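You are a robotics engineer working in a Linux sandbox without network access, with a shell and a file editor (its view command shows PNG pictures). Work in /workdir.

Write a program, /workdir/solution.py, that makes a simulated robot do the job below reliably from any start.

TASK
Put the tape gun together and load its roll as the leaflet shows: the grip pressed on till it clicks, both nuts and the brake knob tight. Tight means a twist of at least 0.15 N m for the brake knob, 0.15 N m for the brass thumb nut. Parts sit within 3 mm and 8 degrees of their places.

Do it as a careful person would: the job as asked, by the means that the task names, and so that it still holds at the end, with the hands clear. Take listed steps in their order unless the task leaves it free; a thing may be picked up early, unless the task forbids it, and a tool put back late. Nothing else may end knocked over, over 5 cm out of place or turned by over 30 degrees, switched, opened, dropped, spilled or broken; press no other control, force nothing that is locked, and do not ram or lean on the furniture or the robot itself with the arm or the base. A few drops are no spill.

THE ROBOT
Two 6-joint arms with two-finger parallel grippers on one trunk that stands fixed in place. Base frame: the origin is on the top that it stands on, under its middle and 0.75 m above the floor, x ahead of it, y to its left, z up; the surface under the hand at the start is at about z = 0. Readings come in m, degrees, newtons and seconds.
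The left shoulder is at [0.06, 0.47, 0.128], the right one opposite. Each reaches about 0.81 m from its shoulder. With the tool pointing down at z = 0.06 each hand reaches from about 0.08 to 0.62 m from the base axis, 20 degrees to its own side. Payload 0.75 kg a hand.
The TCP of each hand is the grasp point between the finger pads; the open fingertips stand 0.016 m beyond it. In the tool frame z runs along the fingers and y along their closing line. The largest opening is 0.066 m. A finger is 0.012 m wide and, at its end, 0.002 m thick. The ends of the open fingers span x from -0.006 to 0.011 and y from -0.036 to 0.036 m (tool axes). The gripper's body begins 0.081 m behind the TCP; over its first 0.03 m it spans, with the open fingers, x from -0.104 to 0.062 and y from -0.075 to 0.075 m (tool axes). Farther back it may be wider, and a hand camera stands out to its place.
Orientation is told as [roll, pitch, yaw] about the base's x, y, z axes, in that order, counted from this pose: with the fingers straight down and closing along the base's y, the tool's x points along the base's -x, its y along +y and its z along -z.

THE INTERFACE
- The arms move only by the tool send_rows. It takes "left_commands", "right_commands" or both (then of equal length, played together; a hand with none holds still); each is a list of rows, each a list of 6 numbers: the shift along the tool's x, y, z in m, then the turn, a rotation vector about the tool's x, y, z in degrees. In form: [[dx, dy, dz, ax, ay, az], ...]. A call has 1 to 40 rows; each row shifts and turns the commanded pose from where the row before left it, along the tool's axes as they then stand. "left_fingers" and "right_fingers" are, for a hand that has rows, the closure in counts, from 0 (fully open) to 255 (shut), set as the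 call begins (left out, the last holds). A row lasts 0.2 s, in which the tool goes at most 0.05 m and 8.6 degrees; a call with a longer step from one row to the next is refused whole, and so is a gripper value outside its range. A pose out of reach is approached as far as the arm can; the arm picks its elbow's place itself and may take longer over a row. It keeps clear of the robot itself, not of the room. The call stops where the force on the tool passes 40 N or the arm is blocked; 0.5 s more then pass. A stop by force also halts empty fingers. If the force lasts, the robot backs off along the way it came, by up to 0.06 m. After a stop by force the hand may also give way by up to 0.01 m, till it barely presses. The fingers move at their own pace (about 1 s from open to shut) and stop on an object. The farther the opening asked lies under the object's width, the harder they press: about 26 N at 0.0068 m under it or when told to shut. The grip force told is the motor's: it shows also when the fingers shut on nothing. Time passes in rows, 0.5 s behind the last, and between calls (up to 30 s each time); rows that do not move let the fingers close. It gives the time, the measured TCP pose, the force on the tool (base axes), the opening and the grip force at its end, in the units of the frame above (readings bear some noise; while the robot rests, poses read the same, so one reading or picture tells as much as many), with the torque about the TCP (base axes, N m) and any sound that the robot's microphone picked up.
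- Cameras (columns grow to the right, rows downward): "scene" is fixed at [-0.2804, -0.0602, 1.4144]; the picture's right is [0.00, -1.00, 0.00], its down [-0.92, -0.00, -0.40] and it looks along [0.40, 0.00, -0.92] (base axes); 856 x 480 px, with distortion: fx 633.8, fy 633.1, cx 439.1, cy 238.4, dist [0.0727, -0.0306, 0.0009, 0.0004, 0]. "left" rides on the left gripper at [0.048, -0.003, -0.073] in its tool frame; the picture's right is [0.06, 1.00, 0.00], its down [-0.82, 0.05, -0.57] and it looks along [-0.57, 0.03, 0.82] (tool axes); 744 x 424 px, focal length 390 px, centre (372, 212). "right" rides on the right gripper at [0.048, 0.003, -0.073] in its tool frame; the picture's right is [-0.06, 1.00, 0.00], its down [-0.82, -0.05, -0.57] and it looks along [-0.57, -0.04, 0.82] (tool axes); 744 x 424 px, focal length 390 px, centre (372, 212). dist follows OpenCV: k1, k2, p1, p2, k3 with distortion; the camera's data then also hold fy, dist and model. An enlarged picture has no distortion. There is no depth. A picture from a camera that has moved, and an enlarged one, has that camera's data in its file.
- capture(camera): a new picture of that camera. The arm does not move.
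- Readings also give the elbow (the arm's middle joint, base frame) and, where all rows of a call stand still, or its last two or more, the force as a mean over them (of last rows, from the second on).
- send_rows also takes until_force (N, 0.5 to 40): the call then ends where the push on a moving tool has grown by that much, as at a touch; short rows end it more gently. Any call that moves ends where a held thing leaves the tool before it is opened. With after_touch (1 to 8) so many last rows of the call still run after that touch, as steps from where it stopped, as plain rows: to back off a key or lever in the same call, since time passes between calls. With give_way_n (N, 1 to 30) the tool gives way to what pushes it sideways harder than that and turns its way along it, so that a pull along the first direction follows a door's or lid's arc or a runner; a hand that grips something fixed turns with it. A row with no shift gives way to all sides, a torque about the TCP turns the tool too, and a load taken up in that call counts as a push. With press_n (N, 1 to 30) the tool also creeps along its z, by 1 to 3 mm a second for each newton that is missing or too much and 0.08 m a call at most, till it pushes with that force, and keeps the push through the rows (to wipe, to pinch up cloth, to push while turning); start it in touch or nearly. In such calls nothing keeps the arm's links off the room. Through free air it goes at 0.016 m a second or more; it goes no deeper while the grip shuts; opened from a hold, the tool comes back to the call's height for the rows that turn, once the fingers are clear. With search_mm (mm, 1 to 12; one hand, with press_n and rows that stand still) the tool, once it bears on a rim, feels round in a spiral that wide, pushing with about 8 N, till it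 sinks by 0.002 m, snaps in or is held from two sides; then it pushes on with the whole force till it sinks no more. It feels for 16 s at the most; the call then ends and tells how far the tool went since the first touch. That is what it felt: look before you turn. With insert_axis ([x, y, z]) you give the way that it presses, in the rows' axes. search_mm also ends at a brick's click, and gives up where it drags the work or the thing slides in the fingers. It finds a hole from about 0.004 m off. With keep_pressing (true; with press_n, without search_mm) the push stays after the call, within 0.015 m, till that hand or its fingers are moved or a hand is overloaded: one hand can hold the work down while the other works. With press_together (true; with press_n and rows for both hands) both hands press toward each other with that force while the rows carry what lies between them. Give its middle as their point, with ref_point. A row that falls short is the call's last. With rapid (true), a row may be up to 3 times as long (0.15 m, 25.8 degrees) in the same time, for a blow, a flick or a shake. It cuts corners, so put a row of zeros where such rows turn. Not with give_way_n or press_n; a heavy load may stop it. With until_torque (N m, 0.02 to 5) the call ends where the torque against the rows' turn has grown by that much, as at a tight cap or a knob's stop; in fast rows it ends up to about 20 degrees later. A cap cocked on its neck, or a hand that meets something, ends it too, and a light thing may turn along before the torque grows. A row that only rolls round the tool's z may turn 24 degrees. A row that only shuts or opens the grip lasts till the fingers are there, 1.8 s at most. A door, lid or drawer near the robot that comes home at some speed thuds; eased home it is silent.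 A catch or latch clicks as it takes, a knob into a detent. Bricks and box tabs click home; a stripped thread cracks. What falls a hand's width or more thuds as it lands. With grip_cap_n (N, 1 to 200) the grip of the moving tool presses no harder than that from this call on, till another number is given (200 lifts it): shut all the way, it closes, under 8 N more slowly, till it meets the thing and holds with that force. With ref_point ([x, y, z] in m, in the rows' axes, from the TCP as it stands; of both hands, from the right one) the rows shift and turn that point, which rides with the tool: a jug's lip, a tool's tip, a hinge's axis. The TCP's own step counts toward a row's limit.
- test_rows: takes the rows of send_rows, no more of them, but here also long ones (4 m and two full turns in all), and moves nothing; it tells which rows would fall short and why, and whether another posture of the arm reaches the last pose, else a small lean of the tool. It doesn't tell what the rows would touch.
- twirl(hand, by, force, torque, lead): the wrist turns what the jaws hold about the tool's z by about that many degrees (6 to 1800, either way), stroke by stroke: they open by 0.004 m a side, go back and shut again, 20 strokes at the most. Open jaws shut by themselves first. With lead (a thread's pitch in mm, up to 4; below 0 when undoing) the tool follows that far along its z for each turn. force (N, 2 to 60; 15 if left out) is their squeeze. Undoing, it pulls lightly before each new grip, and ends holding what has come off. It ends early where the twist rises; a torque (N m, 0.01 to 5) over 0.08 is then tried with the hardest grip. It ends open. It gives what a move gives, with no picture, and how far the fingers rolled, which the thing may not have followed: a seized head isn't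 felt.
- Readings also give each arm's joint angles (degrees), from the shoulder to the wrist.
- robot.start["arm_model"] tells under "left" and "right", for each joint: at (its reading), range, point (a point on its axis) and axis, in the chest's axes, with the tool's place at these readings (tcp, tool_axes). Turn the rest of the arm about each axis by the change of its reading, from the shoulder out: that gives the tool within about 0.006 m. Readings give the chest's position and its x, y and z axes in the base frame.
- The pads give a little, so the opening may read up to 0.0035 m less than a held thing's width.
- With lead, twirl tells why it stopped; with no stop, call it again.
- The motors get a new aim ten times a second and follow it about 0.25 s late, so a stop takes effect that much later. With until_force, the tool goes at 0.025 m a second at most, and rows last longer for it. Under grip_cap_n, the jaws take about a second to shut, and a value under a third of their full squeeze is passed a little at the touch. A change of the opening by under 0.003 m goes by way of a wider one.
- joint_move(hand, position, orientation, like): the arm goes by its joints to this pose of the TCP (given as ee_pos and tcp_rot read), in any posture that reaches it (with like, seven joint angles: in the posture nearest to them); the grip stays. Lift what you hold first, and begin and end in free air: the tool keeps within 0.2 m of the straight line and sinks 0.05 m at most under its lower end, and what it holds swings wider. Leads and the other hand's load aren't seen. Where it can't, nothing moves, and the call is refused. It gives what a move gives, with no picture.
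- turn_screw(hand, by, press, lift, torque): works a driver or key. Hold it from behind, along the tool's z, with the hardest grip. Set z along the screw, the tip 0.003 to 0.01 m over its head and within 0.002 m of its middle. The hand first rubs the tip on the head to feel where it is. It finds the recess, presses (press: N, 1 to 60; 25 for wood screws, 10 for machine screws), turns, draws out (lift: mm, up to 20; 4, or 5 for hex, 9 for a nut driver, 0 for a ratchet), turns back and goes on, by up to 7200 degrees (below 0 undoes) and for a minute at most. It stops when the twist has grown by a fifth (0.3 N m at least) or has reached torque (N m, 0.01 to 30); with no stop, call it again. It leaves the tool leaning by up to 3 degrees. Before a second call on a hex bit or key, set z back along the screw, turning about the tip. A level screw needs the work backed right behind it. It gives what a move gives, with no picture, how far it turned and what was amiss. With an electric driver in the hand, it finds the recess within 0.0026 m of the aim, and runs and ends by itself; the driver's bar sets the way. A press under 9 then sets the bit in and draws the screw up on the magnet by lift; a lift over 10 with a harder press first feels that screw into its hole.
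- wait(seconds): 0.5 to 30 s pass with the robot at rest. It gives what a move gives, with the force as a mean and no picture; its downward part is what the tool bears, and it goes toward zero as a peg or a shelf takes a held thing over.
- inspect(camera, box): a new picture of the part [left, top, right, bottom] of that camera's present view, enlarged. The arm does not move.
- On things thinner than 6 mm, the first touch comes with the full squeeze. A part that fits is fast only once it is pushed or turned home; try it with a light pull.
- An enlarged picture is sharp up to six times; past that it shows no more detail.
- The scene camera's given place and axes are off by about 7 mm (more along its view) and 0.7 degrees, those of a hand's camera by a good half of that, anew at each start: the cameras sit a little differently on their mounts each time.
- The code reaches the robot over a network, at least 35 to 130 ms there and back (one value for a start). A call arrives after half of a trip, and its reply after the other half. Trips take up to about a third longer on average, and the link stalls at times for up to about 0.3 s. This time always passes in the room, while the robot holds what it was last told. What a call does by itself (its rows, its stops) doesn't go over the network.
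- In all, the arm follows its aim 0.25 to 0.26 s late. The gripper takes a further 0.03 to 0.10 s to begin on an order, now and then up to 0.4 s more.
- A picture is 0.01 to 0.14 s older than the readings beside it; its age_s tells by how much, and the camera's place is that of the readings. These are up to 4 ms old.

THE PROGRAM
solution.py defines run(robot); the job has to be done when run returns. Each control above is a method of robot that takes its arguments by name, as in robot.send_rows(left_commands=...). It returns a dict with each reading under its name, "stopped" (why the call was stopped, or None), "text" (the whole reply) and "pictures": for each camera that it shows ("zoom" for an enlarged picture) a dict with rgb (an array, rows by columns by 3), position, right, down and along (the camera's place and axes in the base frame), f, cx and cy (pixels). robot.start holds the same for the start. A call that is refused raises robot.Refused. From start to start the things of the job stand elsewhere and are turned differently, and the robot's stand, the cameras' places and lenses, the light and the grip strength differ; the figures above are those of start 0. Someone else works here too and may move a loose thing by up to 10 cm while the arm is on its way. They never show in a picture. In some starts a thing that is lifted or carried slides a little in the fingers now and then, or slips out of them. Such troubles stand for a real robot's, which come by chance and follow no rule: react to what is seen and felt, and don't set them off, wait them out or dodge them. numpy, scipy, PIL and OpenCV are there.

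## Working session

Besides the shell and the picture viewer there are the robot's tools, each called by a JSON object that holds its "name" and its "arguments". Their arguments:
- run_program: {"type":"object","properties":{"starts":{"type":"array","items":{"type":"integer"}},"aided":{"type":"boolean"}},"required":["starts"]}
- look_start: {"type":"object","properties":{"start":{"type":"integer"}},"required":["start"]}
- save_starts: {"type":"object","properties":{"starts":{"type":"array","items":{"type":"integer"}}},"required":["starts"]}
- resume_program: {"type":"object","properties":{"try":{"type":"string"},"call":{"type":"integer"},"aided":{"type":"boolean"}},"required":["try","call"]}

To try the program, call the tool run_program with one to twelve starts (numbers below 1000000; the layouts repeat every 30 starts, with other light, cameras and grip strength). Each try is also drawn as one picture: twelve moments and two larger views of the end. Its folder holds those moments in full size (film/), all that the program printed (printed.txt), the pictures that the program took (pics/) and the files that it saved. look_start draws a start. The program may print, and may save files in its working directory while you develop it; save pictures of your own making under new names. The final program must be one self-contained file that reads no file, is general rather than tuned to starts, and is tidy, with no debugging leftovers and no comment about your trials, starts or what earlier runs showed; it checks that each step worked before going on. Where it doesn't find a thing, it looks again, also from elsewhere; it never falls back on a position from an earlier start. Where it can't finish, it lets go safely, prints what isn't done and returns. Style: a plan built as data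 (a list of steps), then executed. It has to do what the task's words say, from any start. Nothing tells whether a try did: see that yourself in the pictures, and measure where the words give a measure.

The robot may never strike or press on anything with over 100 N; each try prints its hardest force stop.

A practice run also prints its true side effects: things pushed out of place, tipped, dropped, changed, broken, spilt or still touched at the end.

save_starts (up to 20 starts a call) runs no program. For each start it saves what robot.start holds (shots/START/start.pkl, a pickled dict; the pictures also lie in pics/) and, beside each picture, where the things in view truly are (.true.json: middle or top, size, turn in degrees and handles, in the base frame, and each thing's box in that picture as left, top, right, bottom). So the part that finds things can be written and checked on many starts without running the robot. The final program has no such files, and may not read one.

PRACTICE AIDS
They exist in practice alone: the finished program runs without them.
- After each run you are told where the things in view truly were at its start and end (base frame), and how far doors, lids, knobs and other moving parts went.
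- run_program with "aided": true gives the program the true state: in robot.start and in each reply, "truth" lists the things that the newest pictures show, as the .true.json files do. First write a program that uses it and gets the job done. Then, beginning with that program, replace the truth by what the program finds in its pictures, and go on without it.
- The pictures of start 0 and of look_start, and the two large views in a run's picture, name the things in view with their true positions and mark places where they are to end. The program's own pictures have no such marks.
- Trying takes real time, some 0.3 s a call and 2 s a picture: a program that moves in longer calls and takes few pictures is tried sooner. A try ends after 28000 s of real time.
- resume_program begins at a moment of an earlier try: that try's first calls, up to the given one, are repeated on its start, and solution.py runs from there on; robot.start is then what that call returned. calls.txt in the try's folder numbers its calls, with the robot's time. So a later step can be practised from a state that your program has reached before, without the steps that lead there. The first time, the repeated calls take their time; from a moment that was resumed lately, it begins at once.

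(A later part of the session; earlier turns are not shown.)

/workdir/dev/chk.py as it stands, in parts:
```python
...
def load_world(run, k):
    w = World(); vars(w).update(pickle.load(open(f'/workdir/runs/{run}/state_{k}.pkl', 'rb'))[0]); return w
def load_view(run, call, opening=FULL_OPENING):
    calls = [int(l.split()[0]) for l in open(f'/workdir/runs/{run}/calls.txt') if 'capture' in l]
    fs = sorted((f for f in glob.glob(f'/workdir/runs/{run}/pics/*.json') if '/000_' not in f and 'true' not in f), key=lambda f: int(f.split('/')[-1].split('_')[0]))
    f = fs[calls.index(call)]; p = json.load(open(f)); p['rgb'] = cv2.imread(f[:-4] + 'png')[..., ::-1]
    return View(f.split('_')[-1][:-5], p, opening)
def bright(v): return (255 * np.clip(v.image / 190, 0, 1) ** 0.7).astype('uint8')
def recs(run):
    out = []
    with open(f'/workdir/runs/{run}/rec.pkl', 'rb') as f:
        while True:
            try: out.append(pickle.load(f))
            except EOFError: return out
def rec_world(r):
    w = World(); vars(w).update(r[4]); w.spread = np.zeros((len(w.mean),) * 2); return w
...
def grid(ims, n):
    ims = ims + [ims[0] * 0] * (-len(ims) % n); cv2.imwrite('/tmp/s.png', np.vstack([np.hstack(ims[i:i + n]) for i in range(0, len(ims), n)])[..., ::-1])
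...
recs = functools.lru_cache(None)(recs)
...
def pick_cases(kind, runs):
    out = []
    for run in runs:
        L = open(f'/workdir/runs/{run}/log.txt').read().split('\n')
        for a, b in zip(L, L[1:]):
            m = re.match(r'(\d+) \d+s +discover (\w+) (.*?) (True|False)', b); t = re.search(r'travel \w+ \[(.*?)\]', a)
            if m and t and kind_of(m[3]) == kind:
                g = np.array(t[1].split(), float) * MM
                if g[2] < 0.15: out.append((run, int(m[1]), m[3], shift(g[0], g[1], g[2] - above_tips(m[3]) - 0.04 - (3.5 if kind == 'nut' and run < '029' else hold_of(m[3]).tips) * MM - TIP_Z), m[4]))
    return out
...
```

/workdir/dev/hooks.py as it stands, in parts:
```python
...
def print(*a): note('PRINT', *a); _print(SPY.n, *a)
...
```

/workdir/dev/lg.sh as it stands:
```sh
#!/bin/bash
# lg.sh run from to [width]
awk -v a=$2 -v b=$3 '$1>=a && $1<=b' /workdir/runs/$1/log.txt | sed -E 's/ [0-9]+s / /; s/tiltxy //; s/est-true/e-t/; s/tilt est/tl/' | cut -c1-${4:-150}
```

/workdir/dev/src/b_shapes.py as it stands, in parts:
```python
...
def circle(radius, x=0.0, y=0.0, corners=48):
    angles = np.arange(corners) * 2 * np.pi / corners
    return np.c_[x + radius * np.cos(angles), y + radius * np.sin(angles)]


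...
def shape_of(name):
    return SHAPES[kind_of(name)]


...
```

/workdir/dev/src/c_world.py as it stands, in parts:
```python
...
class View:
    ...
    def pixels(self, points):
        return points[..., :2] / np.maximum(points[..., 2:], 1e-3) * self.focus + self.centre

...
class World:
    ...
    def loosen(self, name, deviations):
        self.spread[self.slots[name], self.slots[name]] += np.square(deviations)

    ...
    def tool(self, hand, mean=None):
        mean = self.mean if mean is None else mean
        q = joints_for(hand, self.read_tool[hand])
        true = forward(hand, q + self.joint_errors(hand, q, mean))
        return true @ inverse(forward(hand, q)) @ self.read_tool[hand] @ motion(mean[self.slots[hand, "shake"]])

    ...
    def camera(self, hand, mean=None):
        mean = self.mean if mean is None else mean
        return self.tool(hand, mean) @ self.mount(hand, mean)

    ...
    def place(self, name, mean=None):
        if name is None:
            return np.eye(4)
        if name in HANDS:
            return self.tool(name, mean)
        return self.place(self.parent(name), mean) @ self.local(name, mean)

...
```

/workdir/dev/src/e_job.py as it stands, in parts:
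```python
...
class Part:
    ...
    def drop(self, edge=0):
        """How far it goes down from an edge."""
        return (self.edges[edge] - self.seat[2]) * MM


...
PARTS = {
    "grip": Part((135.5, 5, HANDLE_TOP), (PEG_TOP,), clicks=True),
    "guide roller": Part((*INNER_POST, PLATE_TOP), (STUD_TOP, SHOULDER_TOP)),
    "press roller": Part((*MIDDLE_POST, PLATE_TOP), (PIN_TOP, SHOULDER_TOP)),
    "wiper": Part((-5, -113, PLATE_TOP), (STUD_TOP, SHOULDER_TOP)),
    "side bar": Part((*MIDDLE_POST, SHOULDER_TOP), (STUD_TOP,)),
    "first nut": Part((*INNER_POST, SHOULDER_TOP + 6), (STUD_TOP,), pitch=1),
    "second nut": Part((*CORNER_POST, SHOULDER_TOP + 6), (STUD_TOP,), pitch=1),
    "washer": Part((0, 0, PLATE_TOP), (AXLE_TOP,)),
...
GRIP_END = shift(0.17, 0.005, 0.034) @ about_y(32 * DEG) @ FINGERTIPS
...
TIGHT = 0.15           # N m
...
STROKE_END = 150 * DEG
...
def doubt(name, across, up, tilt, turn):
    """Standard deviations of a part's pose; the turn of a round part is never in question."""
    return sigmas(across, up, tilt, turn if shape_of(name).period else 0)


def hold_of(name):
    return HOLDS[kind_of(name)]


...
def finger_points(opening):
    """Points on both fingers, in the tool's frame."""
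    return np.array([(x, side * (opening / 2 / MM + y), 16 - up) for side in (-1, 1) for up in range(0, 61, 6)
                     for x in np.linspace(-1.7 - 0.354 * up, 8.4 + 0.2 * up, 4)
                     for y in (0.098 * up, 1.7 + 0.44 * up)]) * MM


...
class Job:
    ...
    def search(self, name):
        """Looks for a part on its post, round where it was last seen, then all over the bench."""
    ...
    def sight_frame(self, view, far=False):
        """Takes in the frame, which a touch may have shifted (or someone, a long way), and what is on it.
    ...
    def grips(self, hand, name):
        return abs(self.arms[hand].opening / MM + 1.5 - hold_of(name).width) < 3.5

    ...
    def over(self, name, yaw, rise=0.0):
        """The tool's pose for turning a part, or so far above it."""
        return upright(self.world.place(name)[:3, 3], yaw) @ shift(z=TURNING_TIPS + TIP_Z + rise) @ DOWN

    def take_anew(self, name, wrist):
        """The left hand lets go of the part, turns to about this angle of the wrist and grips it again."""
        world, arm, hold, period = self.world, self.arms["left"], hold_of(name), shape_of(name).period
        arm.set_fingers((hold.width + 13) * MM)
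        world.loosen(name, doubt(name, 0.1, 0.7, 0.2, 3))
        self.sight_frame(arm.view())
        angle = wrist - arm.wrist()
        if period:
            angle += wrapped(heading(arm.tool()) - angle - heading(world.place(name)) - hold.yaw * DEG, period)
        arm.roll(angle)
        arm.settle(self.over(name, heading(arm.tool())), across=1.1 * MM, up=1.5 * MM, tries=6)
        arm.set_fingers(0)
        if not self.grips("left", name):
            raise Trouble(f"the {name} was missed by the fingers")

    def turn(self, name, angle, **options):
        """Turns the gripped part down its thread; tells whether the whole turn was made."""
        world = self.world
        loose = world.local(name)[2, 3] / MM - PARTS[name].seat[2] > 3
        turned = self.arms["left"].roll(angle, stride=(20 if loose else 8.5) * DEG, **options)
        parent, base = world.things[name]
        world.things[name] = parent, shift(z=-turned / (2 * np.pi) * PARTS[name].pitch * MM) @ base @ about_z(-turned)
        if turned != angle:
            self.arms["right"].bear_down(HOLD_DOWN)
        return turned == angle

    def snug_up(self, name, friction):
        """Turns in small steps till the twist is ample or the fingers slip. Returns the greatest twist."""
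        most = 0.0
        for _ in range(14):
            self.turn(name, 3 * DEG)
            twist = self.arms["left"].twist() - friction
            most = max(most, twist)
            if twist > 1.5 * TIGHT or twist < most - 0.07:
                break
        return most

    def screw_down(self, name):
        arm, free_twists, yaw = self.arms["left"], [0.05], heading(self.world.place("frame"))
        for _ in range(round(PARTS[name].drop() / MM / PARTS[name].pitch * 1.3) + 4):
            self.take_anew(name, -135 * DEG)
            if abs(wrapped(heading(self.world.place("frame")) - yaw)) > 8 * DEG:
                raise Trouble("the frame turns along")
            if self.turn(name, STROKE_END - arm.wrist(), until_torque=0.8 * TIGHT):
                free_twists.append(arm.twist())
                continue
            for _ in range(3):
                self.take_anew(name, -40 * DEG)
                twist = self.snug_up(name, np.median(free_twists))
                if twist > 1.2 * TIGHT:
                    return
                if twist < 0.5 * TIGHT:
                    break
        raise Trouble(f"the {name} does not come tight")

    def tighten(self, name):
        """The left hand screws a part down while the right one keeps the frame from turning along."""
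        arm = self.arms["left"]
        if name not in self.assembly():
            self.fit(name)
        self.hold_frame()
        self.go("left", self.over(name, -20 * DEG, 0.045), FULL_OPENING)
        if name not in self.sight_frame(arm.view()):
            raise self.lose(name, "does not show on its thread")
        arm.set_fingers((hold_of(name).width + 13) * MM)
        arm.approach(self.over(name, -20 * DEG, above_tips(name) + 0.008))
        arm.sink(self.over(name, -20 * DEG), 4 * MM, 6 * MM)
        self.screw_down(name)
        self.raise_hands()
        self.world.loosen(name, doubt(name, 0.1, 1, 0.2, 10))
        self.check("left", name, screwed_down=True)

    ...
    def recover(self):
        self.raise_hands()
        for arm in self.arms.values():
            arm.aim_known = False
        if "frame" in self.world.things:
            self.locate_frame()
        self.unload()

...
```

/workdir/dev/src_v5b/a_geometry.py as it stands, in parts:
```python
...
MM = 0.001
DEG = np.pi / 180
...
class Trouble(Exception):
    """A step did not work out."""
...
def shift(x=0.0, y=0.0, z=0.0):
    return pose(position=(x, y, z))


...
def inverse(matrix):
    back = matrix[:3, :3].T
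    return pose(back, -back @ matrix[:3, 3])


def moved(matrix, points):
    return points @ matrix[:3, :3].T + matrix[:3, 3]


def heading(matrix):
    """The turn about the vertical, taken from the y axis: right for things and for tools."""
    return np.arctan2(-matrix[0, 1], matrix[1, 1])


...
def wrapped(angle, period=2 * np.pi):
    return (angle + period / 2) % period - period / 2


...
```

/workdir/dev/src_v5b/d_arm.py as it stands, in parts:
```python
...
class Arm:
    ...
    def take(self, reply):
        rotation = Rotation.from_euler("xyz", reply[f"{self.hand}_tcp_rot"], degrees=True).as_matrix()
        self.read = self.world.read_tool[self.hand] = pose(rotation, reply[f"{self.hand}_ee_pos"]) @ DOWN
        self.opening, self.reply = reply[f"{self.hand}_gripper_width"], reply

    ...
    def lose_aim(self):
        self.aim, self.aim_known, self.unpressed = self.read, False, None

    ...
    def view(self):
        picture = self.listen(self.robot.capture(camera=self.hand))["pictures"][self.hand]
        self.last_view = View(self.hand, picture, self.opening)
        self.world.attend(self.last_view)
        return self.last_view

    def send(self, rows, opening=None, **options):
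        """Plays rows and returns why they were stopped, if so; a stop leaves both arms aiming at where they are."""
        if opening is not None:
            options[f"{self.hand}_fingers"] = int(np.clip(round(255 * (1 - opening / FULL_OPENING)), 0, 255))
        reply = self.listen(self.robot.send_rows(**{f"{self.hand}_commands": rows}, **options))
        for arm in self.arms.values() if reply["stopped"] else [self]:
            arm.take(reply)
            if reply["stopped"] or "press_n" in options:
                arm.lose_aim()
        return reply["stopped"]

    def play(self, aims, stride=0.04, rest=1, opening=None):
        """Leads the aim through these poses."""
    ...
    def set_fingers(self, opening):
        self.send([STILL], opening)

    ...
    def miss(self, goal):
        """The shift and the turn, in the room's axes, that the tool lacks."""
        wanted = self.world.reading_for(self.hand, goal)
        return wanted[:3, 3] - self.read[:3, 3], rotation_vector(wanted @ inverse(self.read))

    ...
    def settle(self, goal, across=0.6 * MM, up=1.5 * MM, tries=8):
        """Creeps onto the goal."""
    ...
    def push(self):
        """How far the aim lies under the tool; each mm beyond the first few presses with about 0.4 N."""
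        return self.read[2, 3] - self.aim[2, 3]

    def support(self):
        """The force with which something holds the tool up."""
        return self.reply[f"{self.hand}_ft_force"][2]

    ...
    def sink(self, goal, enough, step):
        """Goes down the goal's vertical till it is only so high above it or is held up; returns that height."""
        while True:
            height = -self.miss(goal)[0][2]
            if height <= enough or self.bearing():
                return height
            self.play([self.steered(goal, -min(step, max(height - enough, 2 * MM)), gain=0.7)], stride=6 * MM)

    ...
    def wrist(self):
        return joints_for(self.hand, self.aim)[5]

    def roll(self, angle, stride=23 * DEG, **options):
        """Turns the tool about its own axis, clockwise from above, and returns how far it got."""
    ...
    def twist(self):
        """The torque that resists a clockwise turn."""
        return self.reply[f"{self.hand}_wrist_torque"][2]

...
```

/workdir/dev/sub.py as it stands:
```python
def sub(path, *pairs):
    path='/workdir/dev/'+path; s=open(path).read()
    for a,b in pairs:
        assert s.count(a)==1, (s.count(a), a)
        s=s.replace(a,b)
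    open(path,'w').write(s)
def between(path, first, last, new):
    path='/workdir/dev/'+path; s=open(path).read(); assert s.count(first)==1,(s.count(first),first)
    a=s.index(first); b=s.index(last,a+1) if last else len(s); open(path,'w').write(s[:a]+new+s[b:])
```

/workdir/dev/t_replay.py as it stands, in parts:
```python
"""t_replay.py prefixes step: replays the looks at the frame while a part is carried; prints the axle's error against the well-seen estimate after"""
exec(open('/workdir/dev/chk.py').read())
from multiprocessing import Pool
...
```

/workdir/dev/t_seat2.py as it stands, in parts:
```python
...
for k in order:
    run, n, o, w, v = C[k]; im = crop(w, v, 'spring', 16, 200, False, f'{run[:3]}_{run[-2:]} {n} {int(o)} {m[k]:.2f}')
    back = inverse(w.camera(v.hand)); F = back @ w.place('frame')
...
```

View /tmp/s.png

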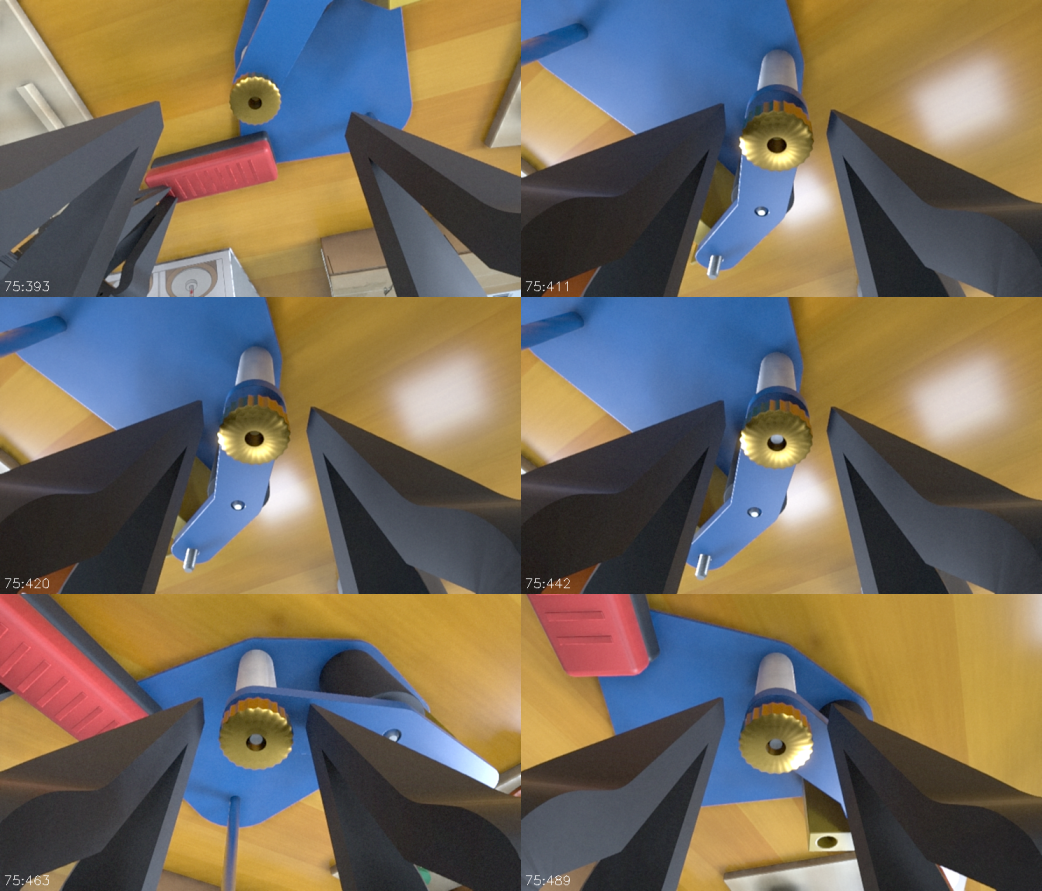

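```bash
cd /workdir; cat > /tmp/a.py <<'E'
exec(open('/workdir/dev/chk.py').read())
ims = []
for run in sorted(r for r in os.listdir('/workdir/runs') if r[:3] in ('031',)):
    L = open(f'/workdir/runs/{run}/log.txt').read().split('\n'); R = recs(run)
    k = [i for i, l in enumerate(L) if 'STEP 10 ' in l][0]
    n = [int(l.split()[0]) for l in L[k:] if 'track left' in l][0]
    r = [r for r in R if r[0] == n][0]; w = rec_world(copy.deepcopy(r)); v = load_view(run, n, r[2])
    back = inverse(w.camera('left')); c = moved(back @ w.place('frame'), np.array([[0.165, 0.005, 0.032]]))[0]; p = v.pixels(c); size = 390; kk = size / 2 / (0.04 * v.focus / c[2])
    im = cv2.warpAffine(bright(v), np.array([[kk, 0, size / 2 - kk * (p[0] - .5)], [0, kk, size / 2 - kk * (p[1] - .5)]]), (size, size), flags=cv2.INTER_CUBIC)
    def dots(P, col):
        for q in v.pixels(P): cv2.circle(im, tuple((((q - p) * kk + size / 2) * 8).round().astype(int)), 12, col, -1, cv2.LINE_AA, 3)
    fp = finger_points(0.01); dots(moved(back @ w.tool('right'), fp[fp[:, 2] > 0.015]), (0, 255, 0))
    dots(moved(back @ w.place('frame'), np.array([(x, y, 0.032) for x in np.arange(0.14, 0.191, 0.01) for y in (-0.005, 0.005, 0.015)])), (255, 255, 0))
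    cv2.putText(im, f'{run[-2:]} {n}', (2, size - 4), 0, 0.5, (255, 255, 255), 1); ims.append(im)
grid(ims, 4)
E
python3 /tmp/a.py; grep -h HOLD runs/031_start*/log.txt | awk '{print}' | sed -E 's/.*miss \[([^]]*)\].*push ([-0-9.]+).*F \[(.*)\]/\1 \2 \3/' | awk '{printf "%s,%s,%s  ", $1,$2,$3} END {print ""}'
```

```text
-0.3,-0.5,-2.2  -0.4,-2.,-2.1  -0.7,-0.5,-1.6  -1.4,-1.4,-1.4  -0.,-0.5,-1.4  0.1,-1.3,-1.5  -0.3,-1.1,-0.9  0.5,-1.,-1.3  -0.8,-1.,-1.  0.3,-0.1,-0.9  -1.6,-0.7,0.1  1.4,-0.2,0.1  0.7,-0.6,-0.5  3.4,-0.7,-0.4  2.8,-0.8,-0.3  -0.1,-1.1,-0.8  1.7,-1.1,-1.1  -1.1,-0.8,-1.1  -0.8,-0.6,-1.3  -0.3,-1.6,-1.1  -1.1,-2.6,-1.1  -1.1,-1.3,-1.1  -0.7,-1.2,-1.1  -0.5,-0.4,-0.5  1.5,-1.1,-0.7  -0.5,-0.8,-0.8  0.7,-1.2,-1.  -0.1,-1.4,-1.  1.3,-1.,-1.2  -0.6,-1.,-0.9  -0.4,-1.7,-0.9  -1.2,-0.7,-1.  -0.5,-1.7,-1.2  -0.9,-1.2,-1.1  -0.4,-1.6,-0.9  -0.9,0.1,-0.5  -0.2,-1.5,-0.7  -0.3,-0.2,-0.2  -1.,-2.5,-0.5  -0.5,-1.4,-0.6  0.6,-1.9,-0.8  -0.,-0.3,-0.6  0.3,-1.6,-0.8  -1.,-0.6,-1.4  -0.3,-0.3,-1.6  -0.9,-0.6,-1.4  -1.,-1.1,-1.6  -1.9,0.2,-1.7  -1.6,0.3,-1.5  -0.1,-0.7,-1.8  2.2,8.,25.5  2.7,9.2,29.  -1.9,-0.7,-1.4  -0.2,-2.1,-1.6  -1.2,-0.4,-1.4  -0.4,-0.8,-1.8  1.6,-0.8,-1.6  0.1,-0.4,-1.3  1.3,-0.7,-1.4  0.,-1.3,-0.8  2.2,-0.9,-1.  -2.3,-0.7,-1.  -1.2,-1.2,-0.9  -0.9,-0.9,-0.9  -0.3,-1.6,-0.8  0.,-1.5,-1.9  2.2,-0.7,-1.5  -0.8,-1.5,-1.5  0.7,-1.2,-1.8  0.9,-0.4,-1.5  0.,-1.9,-1.3  1.,-2.5,-1.5  
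```

View /tmp/s.png

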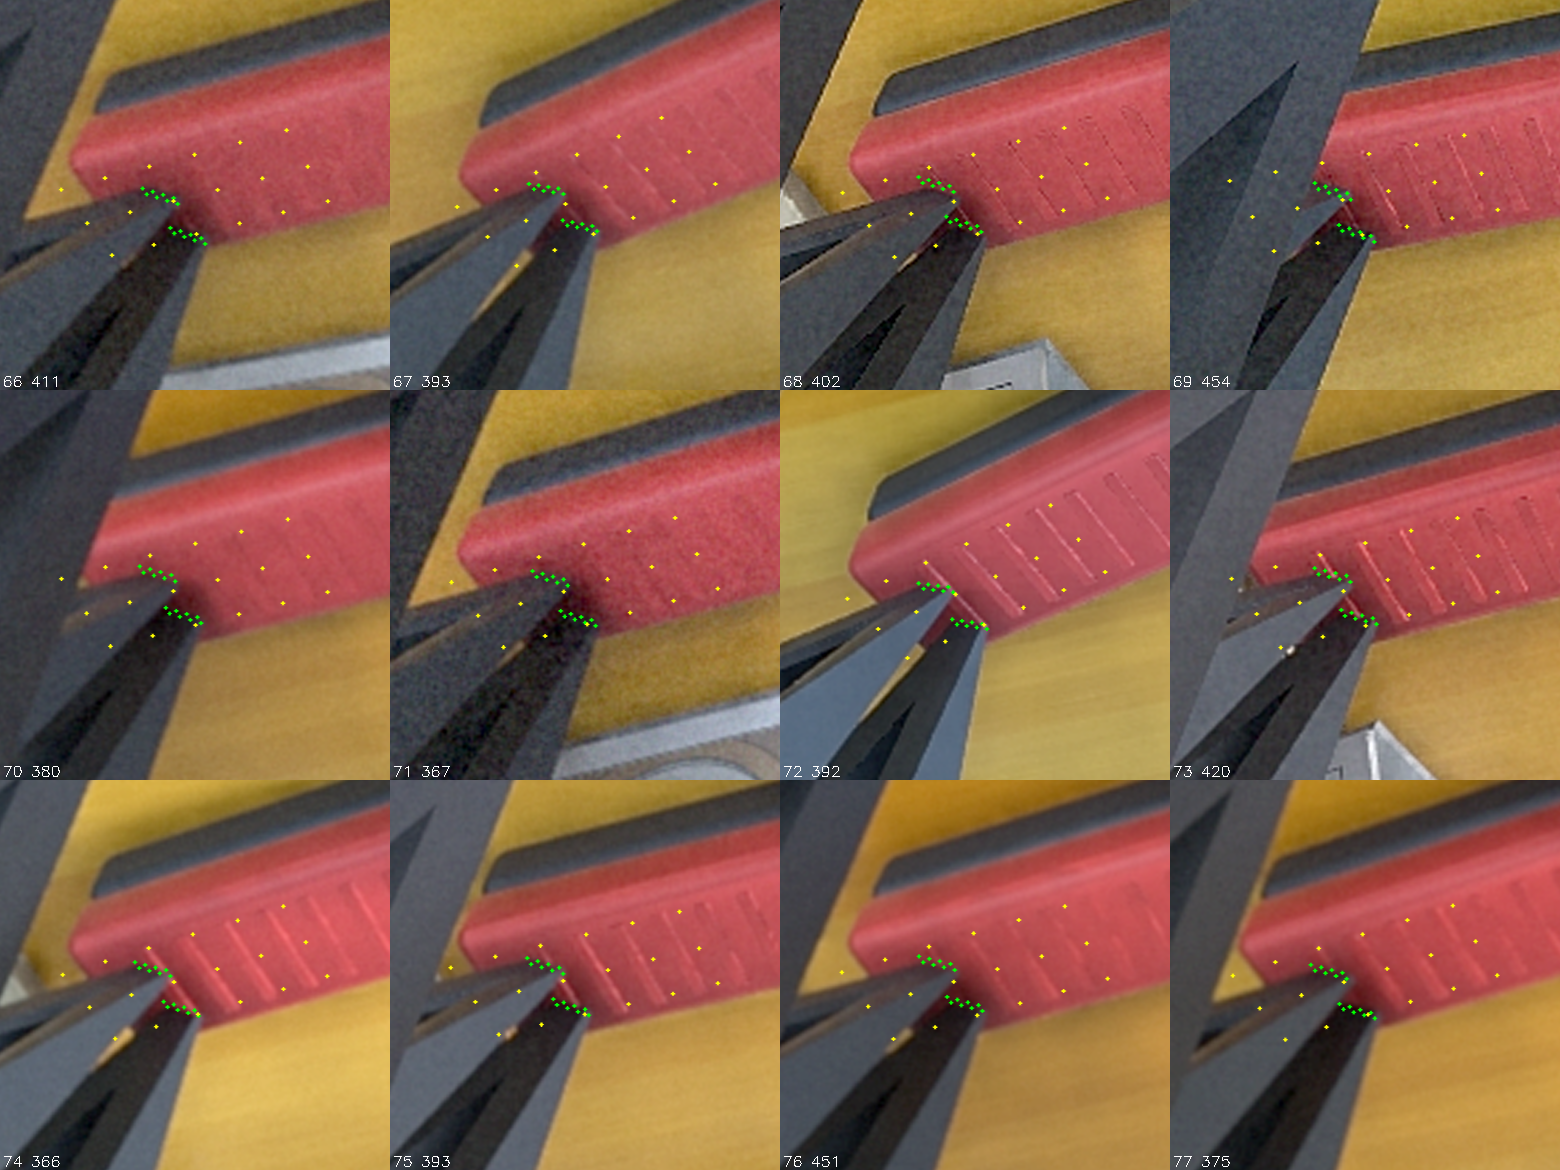

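```bash
cd /workdir; grep -H "SNUG" runs/031_start*/log.txt | sed -E 's/runs\/031_start//; s/\/log.txt:/ /; s/ [0-9]+s SNUG//; s/ friction / f/; s/ net//; s/first nut/n1/; s/second nut/n2/' | awk '{if($1!=l) printf "\n%s:", $1; l=$1; $1=""; printf " %s;", $0}'; echo; python3 - <<'E'
import re, glob
for f in sorted(glob.glob('/workdir/runs/031_start*/log.txt')):
    L = [l for l in open(f) if l[0].isdigit()]; seen = {}; miss = []; tot = 0; pushes = []; dz = []
    for l in L:
        n = int(l.split()[0])
        if ' track left' in l: seen[n] = l
        m = re.search(r'roll (-?\d+) of -?\d+ wrist (-135|-4\d|-1[0-6]\d|-[1-7]\d) .* w (3[5-9]|4\d)', l)
        if m:
            tot += 1
            if n - 1 not in seen: miss.append(n - 1)
        m = re.search(r'settle .* push (-?[\d.]+) .* w (3[67]|4[45])\.\d F', l)
        if m: pushes.append(float(m[1]))
    print(f[-10:-8], tot, 'unseen', miss, 'push', sorted(pushes)[:4], sorted(pushes)[len(pushes) // 2], sorted(pushes)[-3:])
E
```

```text
66:  479 n1 0.23 f0.06;  634 n2 0.24 f0.03;  1131 knob 0.24 f0.04;
67:  466 n1 0.21 f0.04;  613 n2 0.23 f0.03;
68:  499 n1 0.17 f0.04;  510 n1 0.10 f0.04;  527 n1 0.20 f0.04;  714 n2 0.03 f0.04;  740 n2 0.23 f0.04;  1218 knob 0.22 f0.05;
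69:  533 n1 0.18 f0.04;  708 n2 0.20 f0.04;  1376 knob 0.28 f0.03;
70:  460 n1 0.26 f0.04;  600 n2 0.27 f0.04;  1386 knob 0.26 f0.03;
71:  444 n1 0.23 f0.04;  598 n2 0.26 f0.02;  1046 knob 0.25 f0.03;
72:  475 n1 0.24 f0.03;  638 n2 0.21 f0.03;
73:  497 n1 0.23 f0.04;  670 n2 0.24 f0.04;
74:  448 n1 0.27 f0.04;  602 n2 0.24 f0.03;  1643 knob 0.23 f0.05;
75:  479 n1 0.03 f0.04;  498 n1 0.00 f0.04;  559 n1 0.23 f0.05;  706 n2 0.07 f0.04;  712 n2 0.07 f0.04;  718 n2 0.12 f0.04;  737 n2 0.23 f0.04;  1281 knob 0.23 f0.05;
76:  525 n1 0.24 f0.03;  692 n2 0.21 f0.02;  1185 knob 0.23 f0.05;
77:  455 n1 0.21 f0.03;  617 n2 0.09 f0.06;  627 n2 0.08 f0.06;  636 n2 0.11 f0.06;  654 n2 0.21 f0.06;  1124 knob 0.20 f0.04;
66 25 unseen [] push [-16.8, -13.7, -12.5, -12.5] -8.7 [-1.7, 3.5, 4.3]
67 18 unseen [] push [-25.5, -20.6, -18.0, -10.6] -7.9 [-4.2, -3.1, 5.0]
68 30 unseen [] push [-22.6, -21.0, -20.3, -19.4] -11.0 [4.0, 4.5, 5.4]
69 25 unseen [] push [-17.1, -16.5, -15.3, -14.3] -7.1 [-3.2, -1.6, 0.3]
70 26 unseen [] push [-21.2, -20.2, -19.5, -19.4] -9.9 [1.0, 5.7, 6.1]
71 25 unseen [] push [-21.7, -20.3, -19.1, -12.3] -7.6 [-1.9, -0.4, 3.2]
72 18 unseen [] push [-17.1, -16.7, -16.1, -15.7] -9.9 [-6.8, -3.8, 3.1]
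73 18 unseen [] push [-19.5, -19.4, -18.4, -17.5] -6.0 [-2.7, 2.9, 5.1]
74 26 unseen [] push [-20.8, -20.4, -20.3, -20.2] -15.0 [-0.3, 3.4, 6.1]
75 35 unseen [449, 463, 481, 489, 500] push [-27.3, -24.0, -22.7, -15.2] -7.8 [5.3, 5.4, 5.5]
76 25 unseen [] push [-17.4, -15.3, -14.9, -14.4] -9.9 [-3.8, -3.4, -1.6]
77 29 unseen [] push [-19.6, -17.6, -16.1, -13.4] -7.6 [-0.3, -0.1, 0.4]
```

```bash
cd /workdir; f() { dev/lg.sh $1 $2 $3 150 | grep -v "track left\|frame in\|fingers 37" | sed -E 's/ of 3 wrist//; s/ turn \[[^]]*\]//; s/ aside \[[^]]*\]//; s/in frame//; s/\] \[[^]]*\] yaw/] yaw/; s/ tl .* true / t/; s/stopped in row/row/; s/\(left hand.*//' | cut -c1-100; }; f 031_start68 484 545; echo; f 031_start77 600 655
```

```text
487 settle miss [-0.8 0.9 -6.4] push -5.0 w 37.4 F [-2.1 3.7 -0.9]
488 fingers 0.0 -> 22.7 20.0
489 roll 3 -37 twist 0.01 F [-1.5 2.5 -0.6] w 22.7
490 roll 3 -34 twist 0.01 F [0.6 -2.2 -0.4] w 22.3
491 roll 3 -31 twist 0.10 F [0.8 -2.1 0.] w 22.3
492 roll 3 -28 twist 0.13 F [1.6 -2.4 2.1] w 22.3
493 roll 3 -25 twist 0.14 F [-0.5 1.7 -0.1] w 22.3
494 roll 3 -22 twist 0.21 F [1.1 -1.8 0.8] w 22.7
495 roll 3 -19 twist 0.20 F [0.5 -2.3 4.] w 22.7
496 roll 3 -16 twist 0.18 F [1.2 -2.8 0.2] w 22.7
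497 roll 3 -13 twist 0.14 F [-0.5 1. 0.2] w 22.7
498 roll 3 -10 twist 0.16 F [0.8 -3.1 0.1] w 23.0
499 roll 3 -7 twist 0.09 F [-1.3 2. 0.1] w 23.0
499 SNUG first nut net 0.17 friction 0.04
501 first nut  [75. -72.1 62.9] yaw -26.8 e-t [2.2 -3. -0.1] t0 yaw -120.0
502 roll -33 of -33 wrist -40 twist -0.01 F [0. 1. 0.6] w 36.7
506 settle miss [0.6 -0.5 0.] push 5.4 w 36.7 F [-0.9 0.8 1.5]
507 fingers 0.0 -> 23.0 20.2
508 roll 3 -37 twist 0.10 F [-1.2 -0.5 5.2] w 23.0
509 roll 3 -34 twist 0.13 F [1.7 -3.1 5.3] w 23.0
510 roll 3 -31 twist 0.04 F [-0.1 2.7 3.] w 23.0
510 SNUG first nut net 0.10 friction 0.04
512 first nut  [75. -72.1 63.] yaw -35.8 e-t [2.5 -2.8 0.] t0 yaw -120.0
513 roll -9 of -9 wrist -40 twist -0.02 F [-1. 3.2 -0.4] w 36.7
513 settle miss [1. -0.3 1.] push 4.5 w 36.7 F [-1. 3.2 -0.4]
514 fingers 0.0 -> 23.0 19.8
515 roll 3 -37 twist 0.10 F [-0.5 2.5 3.1] w 23.0
516 roll 3 -34 twist 0.08 F [-1.1 4.6 3.2] w 23.0
517 roll 3 -31 twist 0.08 F [0. 1.2 2.5] w 23.0
518 roll 3 -28 twist 0.03 F [0.1 2.1 4.5] w 22.7
519 roll 3 -25 twist 0.04 F [-1.7 5.3 -0.6] w 22.3
520 roll 3 -22 twist 0.11 F [0.2 -1.7 8.] w 22.3
521 roll 3 -19 twist 0.19 F [-0.9 3.4 0.9] w 22.3
522 roll 3 -16 twist 0.22 F [-1.3 4.2 2.8] w 22.3
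523 roll 3 -13 twist 0.23 F [-2.2 5.6 2.2] w 22.3
524 roll 3 -10 twist 0.23 F [-0.3 1.2 6.] w 22.7
525 roll 3 -7 twist 0.23 F [-1.3 4.5 6.8] w 22.7
526 roll 3 -4 twist 0.23 F [-1.4 2.7 7.8] w 23.0
527 roll 3 -1 twist 0.10 F [-2.8 7.9 5.6] w 22.7
527 SNUG first nut net 0.20 friction 0.04
529 fingers 34.7 -> 34.6 0.0
530 lift 40 z 129.2 push -12.0
531 fingers 66.0 -> 65.5 0.0
534 fingers 22.4 -> 22.3 0.1
535 lift 40 z 102.4 push -13.9
536 fingers 66.0 -> 65.9 0.2
537 first nut  [74.9 -72.1 63.] yaw -74.8 e-t [2.2 -2.1 0.] t0 yaw -125.0
537 STEP 11 start the second nut
539 travel left [220. 360. 240.] yaw -0 floor 101 miss [2.7 -1.9 2.7]
541 travel right [192.6 -183.3 70.9] yaw -15 floor 100 miss [0.7 -0.1 1.2]
542 discover right second nut False [0.17/12] 
542 PRINT start the second nut: the second nut is not where it was
545 fingers 77.9 -> 65.9 0.1

600 settle miss [-0.3 0. 0.3] push -8.0 w 37.1 F [0.9 -2.2 0.2]
601 fingers 0.0 -> 22.2 21.7
602 ! send_rows row 33 
603 roll 266 of 285 wrist 131 twist -0.10 F [-0.2 0.9 -2.] w 22.2
605 HOLD miss [0.7 -1.2 -1.8] push 22.7 w 9.7 F [0.8 -1.5 17.]
607 second nut  [-5.1 -128.1 63.2] yaw 49.9 e-t [-0. 2. 0.2] t0 yaw -97.0
608 roll -171 of -171 wrist -40 twist 0.00 F [0.5 -0.8 -1.2] w 37.4
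611 settle miss [-0.4 0.9 -0.] push -2.1 w 37.4 F [0. -1.2 -0.6]
612 fingers 0.0 -> 23.0 22.0
613 roll 3 -38 twist 0.15 F [1.9 -1.6 2.2] w 23.0
614 roll 3 -35 twist 0.14 F [0.5 -2.9 0.] w 23.0
615 roll 3 -32 twist 0.09 F [1.9 -2. 0.] w 23.0
616 roll 3 -29 twist 0.09 F [-0.3 -2.5 1.2] w 23.0
617 roll 3 -26 twist 0.07 F [1.4 -3.2 0.1] w 22.6
617 SNUG second nut net 0.09 friction 0.06
619 second nut  [-5.1 -128.1 62.8] yaw 34.9 e-t [-0.9 3.6 -0.2] t0 yaw -99.0
620 roll -14 of -14 wrist -40 twist -0.02 F [0.8 -2.2 0.6] w 36.7
620 settle miss [-0.5 0.9 -0.2] push -2.3 w 36.7 F [0.8 -2.2 0.6]
621 fingers 0.0 -> 22.6 22.4
622 roll 3 -37 twist 0.14 F [-0.4 -0.9 0.2] w 23.0
623 roll 3 -34 twist 0.14 F [0.2 -0.5 1.4] w 23.0
624 roll 3 -31 twist 0.14 F [0. -0.4 0.2] w 23.0
625 roll 3 -28 twist 0.09 F [0.9 -0.4 0.2] w 23.0
626 roll 3 -25 twist 0.07 F [0. -0.3 -0.3] w 22.6
627 roll 3 -22 twist 0.02 F [-0.7 -0.4 0.3] w 22.6
627 SNUG second nut net 0.08 friction 0.06
629 second nut  [-5.1 -128.1 62.8] yaw 16.9 e-t [-0.9 2.9 -0.2] t0 yaw -100.0
630 roll -18 of -18 wrist -40 twist -0.01 F [-0.4 1.2 -1.5] w 37.8
630 settle miss [-0.3 0.8 -0.3] push -2.1 w 37.8 F [-0.4 1.2 -1.5]
631 fingers 0.0 -> 22.6 21.4
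632 roll 3 -37 twist 0.16 F [0.5 -0.5 -1.] w 23.0
633 roll 3 -34 twist 0.17 F [-0.5 -1. -0.5] w 23.0
634 roll 3 -31 twist 0.16 F [-0.3 0.3 0.] w 23.0
635 roll 3 -28 twist 0.10 F [0. -0.8 0.5] w 23.0
636 roll 3 -25 twist 0.07 F [-0.1 0.3 1.2] w 23.0
636 SNUG second nut net 0.11 friction 0.06
638 second nut  [-5.1 -128.1 62.7] yaw 1.9 e-t [-0.7 3.4 -0.3] t0 yaw -101.0
639 roll -110 of -110 wrist -135 twist -0.02 F [0.2 1. -0.4] w 37.1
641 settle miss [0.5 0.2 -1.2] push -0.1 w 37.1 F [0.1 -0.1 0.2]
642 fingers 0.0 -> 22.2 22.0
643 ! send_rows row 2 
644 roll 2 of 285 wrist -133 twist 0.02 F [-0.3 -0.5 0.] w 22.2
646 HOLD miss [0.9 -0.4 -1.5] push 24.4 w 10.1 F [0. -1.8 18.7]
648 second nut  [-5.1 -128.1 62.6] yaw -0.2 e-t [-0.5 2.9 -0.4] t0 yaw -105.0
649 roll 93 of 93 wrist -40 twist -0.04 F [0.3 -0.6 0.1] w 37.4
649 settle miss [0.3 -0.1 -1.2] push -0.3 w 37.4 F [0.3 -0.6 0.1]
650 fingers 0.0 -> 22.2 22.6
651 roll 3 -37 twist 0.22 F [-0.7 -0.7 1.6] w 22.2
652 roll 3 -34 twist 0.23 F [-0.6 -0.1 1.7] w 22.6
653 roll 3 -31 twist 0.27 F [-1.4 4. 3.2] w 22.6
654 roll 3 -28 twist 0.18 F [-1. 3.4 2.1] w 22.6
654 SNUG second nut net 0.21 friction 0.06
```

```bash
cd /workdir; python3 - <<'E'
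import re, glob
for f in sorted(glob.glob('/workdir/runs/031_start*/log.txt')) + sorted(glob.glob('/workdir/runs/028_start*/log.txt')):
    seq = []; g = 0
    for l in open(f):
        m = re.search(r'fingers 0.0 -> [\d.]+ ([\d.]+)', l)
        if m: g = float(m[1])
        m = re.search(r'roll 3 of 3 .* twist (-?[\d.]+) .* w ([\d.]+)', l)
        if m: seq.append((float(m[1]), float(m[2])))
        if 'SNUG' in l:
            if g < 26: print(f[14:17], f[-10:-8], l.split()[3][:3], 'g%.0f' % g, 'f', l.split()[-1], ' '.join('%d%s' % (round(t * 100), '^' if w > 22.8 and w < 25 else '') for t, w in seq))
            seq = []
E
```

```text
031 68 fir g20 f 0.04 1 1 10 13 14 21 20 18 14 16^ 9^
031 68 fir g20 f 0.04 10^ 13^ 4^
031 68 fir g20 f 0.04 10^ 8^ 8^ 3 4 11 19 22 23 23 23 23^ 10
031 68 sec g20 f 0.04 7^ 6^ -2
031 68 sec g20 f 0.04 6^ 8^ 2 6 11 14 20 22 24 27
031 68 kno g20 f 0.05 12 14 15 20 27 20 15
031 76 fir g26 f 0.03 15 14 22 25 27
031 77 fir g22 f 0.03 20 21 24 22 24 17 8
031 77 sec g22 f 0.06 15^ 14^ 9^ 9^ 7
031 77 sec g22 f 0.06 14^ 14^ 14^ 9^ 7 2
031 77 sec g21 f 0.06 16^ 17^ 16^ 10^ 7^
031 77 sec g23 f 0.06 22 23 27 18
031 77 kno g22 f 0.04 17 22 22 24 15
028 54 fir g23 f 0.04 16 13 16 19^ 17^ 12^ 11^
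028 54 fir g22 f 0.04 16 16 25 20 17^
028 54 sec g22 f 0.04 21 21 21 18^ 16^ 16^ 12^
028 54 sec g22 f 0.04 18 21 23 22 15^
028 54 kno g21 f 0.04 15 23 17 21 25 24 18 12
028 61 fir g22 f 0.04 15 19 22 26 20 20 16^
028 61 sec g22 f 0.03 19 18 17 12^ 14^ 15 3
028 61 sec g22 f 0.03 19 27
028 61 kno g22 f 0.05 15 14 20 26 24 19 16
028 64 fir g23 f 0.06 16^ 19^ 17^ 15^ 9^
028 64 fir g24 f 0.06 20 23 21 21 21^ 10
028 64 fir g24 f 0.06 14 18 22 23 25 24^ 8
028 64 sec g24 f 0.03 15^ 14^ 13^ 15^ 10 9 17 22 24 24 26
028 64 kno g24 f 0.05 13 17 23 27 24 20 18
```

```bash
cd /workdir; python3 - <<'E'
exec(open('/workdir/dev/sub.py').read())
sub('src/d_arm.py', ('''        for arm in self.arms.values() if reply["stopped"] else [self]:
            arm.take(reply)
            if reply["stopped"] or "press_n" in options:
                arm.lose_aim()
''', '''        for arm in self.arms.values():
            arm.take(reply)
            if reply["stopped"] or (arm is self and "press_n" in options):
                arm.lose_aim()
'''), ('''    def support(self):''', '''    def relax(self):
        """Takes back what the aim strains up or down against the joints' friction, lest a turn lets it loose."""
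        strain = self.push() - np.clip(self.push(), -14 * MM, -4 * MM)
        if abs(strain) > 2 * MM:
            self.play([shift(z=strain) @ self.aim])

    def support(self):'''))
between('src/e_job.py', '    def take_anew(self', '    def turn(self', '''    def take_anew(self, name, wrist):
        """The left hand lets go of the part, turns to about this angle of the wrist and grips it again."""
        world, arm, hold, period = self.world, self.arms["left"], hold_of(name), shape_of(name).period
        arm.set_fingers((hold.width + 13) * MM)
        world.loosen(name, doubt(name, 0.1, 0.7, 0.2, 3))
        if name not in self.sight_frame(arm.view()):
            raise Trouble(f"the {name} is not where it was")
        if self.arms["right"].miss(world.place("frame") @ GRIP_END)[0][2] > 5 * MM:
            raise Trouble("the right hand has slipped off the grip")
        angle = wrist - arm.wrist()
        if period:
            angle += wrapped(heading(arm.tool()) - angle - heading(world.place(name)) - hold.yaw * DEG, period)
        arm.roll(angle)
        goal = self.over(name, heading(arm.tool()))
        arm.settle(goal, across=1.1 * MM, up=1.5 * MM, tries=6)
        arm.sink(goal, 2.2 * MM, 3 * MM)
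        arm.relax()
        arm.set_fingers(0)
        if not self.grips("left", name):
            raise Trouble(f"the {name} was missed by the fingers")

''')
between('src/e_job.py', '    def snug_up(self', '    def tighten(self', '''    def snug_up(self, name, friction):
        """Turns in small steps till the twist is ample, or is enough and the fingers slip. Returns it."""
        self.take_anew(name, -40 * DEG)
        twists = [0.0]
        for _ in range(14):
            self.turn(name, 3 * DEG)
            twists.append(self.arms["left"].twist() - friction)
            most = np.mean(sorted(twists)[-2:])
            if most > 1.4 * TIGHT or most > max(1.2 * TIGHT, twists[-1] + 0.07):
                break
        return most

    def screw_down(self, name):
        """Turns a part stroke by stroke till it stops, then snugs it up with as many as three grips."""
        arm, free_twists, yaw = self.arms["left"], [0.05], heading(self.world.place("frame"))
        for _ in range(round(PARTS[name].drop() / MM / PARTS[name].pitch * 1.3) + 4):
            self.take_anew(name, -135 * DEG)
            if abs(wrapped(heading(self.world.place("frame")) - yaw)) > 8 * DEG:
                raise Trouble("the frame turns along")
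            if self.turn(name, STROKE_END - arm.wrist(), until_torque=0.8 * TIGHT):
                free_twists.append(arm.twist())
                continue
            twists = [self.snug_up(name, np.median(free_twists))]
            while len(twists) < 3 and 0.5 * TIGHT < max(twists) < 1.25 * TIGHT:
                twists.append(self.snug_up(name, np.median(free_twists)))
            if max(twists) > 1.1 * TIGHT:
                return
        raise Trouble(f"the {name} does not come tight")

''')
E
dev/lg.sh 031_start68 537 600 150 | grep -v "in frame\|frame in" | cut -c1-130 | head -24; python3 - <<'E'
exec(open('/workdir/dev/chk.py').read())
last = {}
for r in recs('031_start68'):
    ts = sorted(str(t['centre']) for t in r[5] if t['name'] == 'brass thumb nut' and t['centre'][2] < 0.03)
    if ts and ts != last: print(r[0], ts); last = ts
E
```

```text
537 track left fits 2 frame 1.00/29, grip 1.00/79, side bar 1.00/24, first nut 0.94/67
537 STEP 11 start the second nut
539 travel left [220. 360. 240.] yaw -0 floor 101 miss [2.7 -1.9 2.7]
541 travel right [192.6 -183.3 70.9] yaw -15 floor 100 miss [0.7 -0.1 1.2]
542 discover right second nut False [0.17/12] 
542 PRINT start the second nut: the second nut is not where it was
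545 fingers 77.9 -> 65.9 0.1
546 lift 40 z 124.1 push -11.2
547 fingers 66.0 -> 65.9 0.0
549 travel right [241.2 13. 167.2] yaw 0 floor 103 miss [0.3 0.4 7.]
550 track right fits 2 frame 0.97/121, grip 1.00/60, press roller 0.98/47, wiper 1.00/85, side bar 0.76/74, first nut 0.92/66
551 travel right [156.2 -176.1 180.5] yaw -0 floor 103 miss [0. -2.3 10.1]
552 discover right second nut True 0.95/69 [190.9 -247. 3.4] e-t [4.9 -4. -4.6] tl 0.1 true 0 yaw -93.0
552 discover right spring False [None] 
553 travel right [138.1 -242.9 75.1] yaw -0 floor 51 miss [2.5 -0.6 5.4]
554 discover right second nut True 0.99/72 [189.4 -244.1 7.7] e-t [3.4 -1.1 -0.3] tl 0.4 true 0 yaw -93.0
555 travel right [160.2 -203.9 76.4] yaw -50 floor 52 miss [-0.3 3.2 3.4]
556 discover right second nut True 1.00/72 [188.8 -244.1 8.4] e-t [2.8 -1.1 0.4] tl 0.2 true 0 yaw -93.0
557 travel right [188.8 -244.1 76.7] yaw -30 floor 52 miss [2. 1.6 7.4]
558 discover right second nut True 0.98/70 [188.6 -244.9 8.1] e-t [2.6 -1.9 0.1] tl 0.0 true 0 yaw -93.0
559 approach miss [-0.8 0.4 -6.8] turn [-1.1 0.6 -0.3] push -0.5 aside [1.1 2.] w 65.9 F [-1.4 -0.1 1.5]
560 track right fits 1 second nut 0.99/71, right 0.88/70
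560 second nut in None [188.6 -245. 7.9] [-0.1 -0.] yaw -30.0 e-t [2.6 -2. -0.1] tl 0.1 true 0 yaw -93.0
561 fingers 36.0 -> 36.0 0.1
5 ['[0.191, -0.18, 0.015]', '[0.192, -0.23, 0.015]']
89 ['[0.19, -0.181, 0.015]', '[0.19, -0.231, 0.015]']
157 ['[0.189, -0.182, 0.015]', '[0.189, -0.232, 0.015]']
364 ['[0.189, -0.182, 0.015]']
550 ['[0.186, -0.243, 0.015]']
583 ['[0.168, -0.038, 0.007]']
```

```bash
cd /workdir; grep "discover.*nut" runs/031_start68/log.txt | head -8 | cut -c1-150; grep -h "PRINT" runs/031_start*/log.txt | grep -v "the frame is not\|nowhere\|done" | cut -c1-110
```

```text
17 37s discover right first nut True 1.00/70 [200.6 -238.5 3.] est-true [8.6 -8.5 -5.] tilt est 0.0 true 0 yaw -89.0
17 37s discover right second nut True 1.00/72 [200.6 -187.9 1.6] est-true [9.6 -7.9 -6.4] tilt est 0.0 true 0 yaw -89.0
352 506s discover right first nut True 0.99/71 [191.4 -235.1 7.2] est-true [2.4 -3.1 -0.8] tilt est 0.1 true 0 yaw -89.0
542 821s discover right second nut False [0.17/12] 
552 835s discover right second nut True 0.95/69 [190.9 -247. 3.4] est-true [4.9 -4. -4.6] tilt est 0.1 true 0 yaw -93.0
554 849s discover right second nut True 0.99/72 [189.4 -244.1 7.7] est-true [3.4 -1.1 -0.3] tilt est 0.4 true 0 yaw -93.0
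556 853s discover right second nut True 1.00/72 [188.8 -244.1 8.4] est-true [2.8 -1.1 0.4] tilt est 0.2 true 0 yaw -93.0
558 856s discover right second nut True 0.98/70 [188.6 -244.9 8.1] est-true [2.6 -1.9 0.1] tilt est 0.0 true 0 yaw -93.0
96 157s PRINT put the guide roller on: the right arm was stopped: stopped in row 2 (right hand): the held thin
868 1292s PRINT put the brake spring on: the spring is not where it was
884 1317s PRINT put the brake spring on: the spring is not where it was
1043 1499s PRINT GAVE UP at 15 load the roll
542 821s PRINT start the second nut: the second nut is not where it was
53 113s PRINT press the grip on: the grip has slipped in the fingers
863 1313s PRINT put the retaining disc on: the disc does not go onto its post
997 1564s PRINT put the retaining disc on: the disc does not go onto its post
1071 1568s PRINT GAVE UP at 15 load the roll
318 456s PRINT put the side bar on: the side bar has slipped in the fingers
973 1447s PRINT put the brake spring on: the spring does not show on the frame
1636 2827s PRINT GAVE UP at 17 put the brake spring on
847 1285s PRINT put the retaining disc on: the disc does not go onto its post
988 1492s PRINT put the brake spring on: the spring does not show on the frame
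505 805s PRINT tighten the first nut: the first nut was missed by the fingers
```

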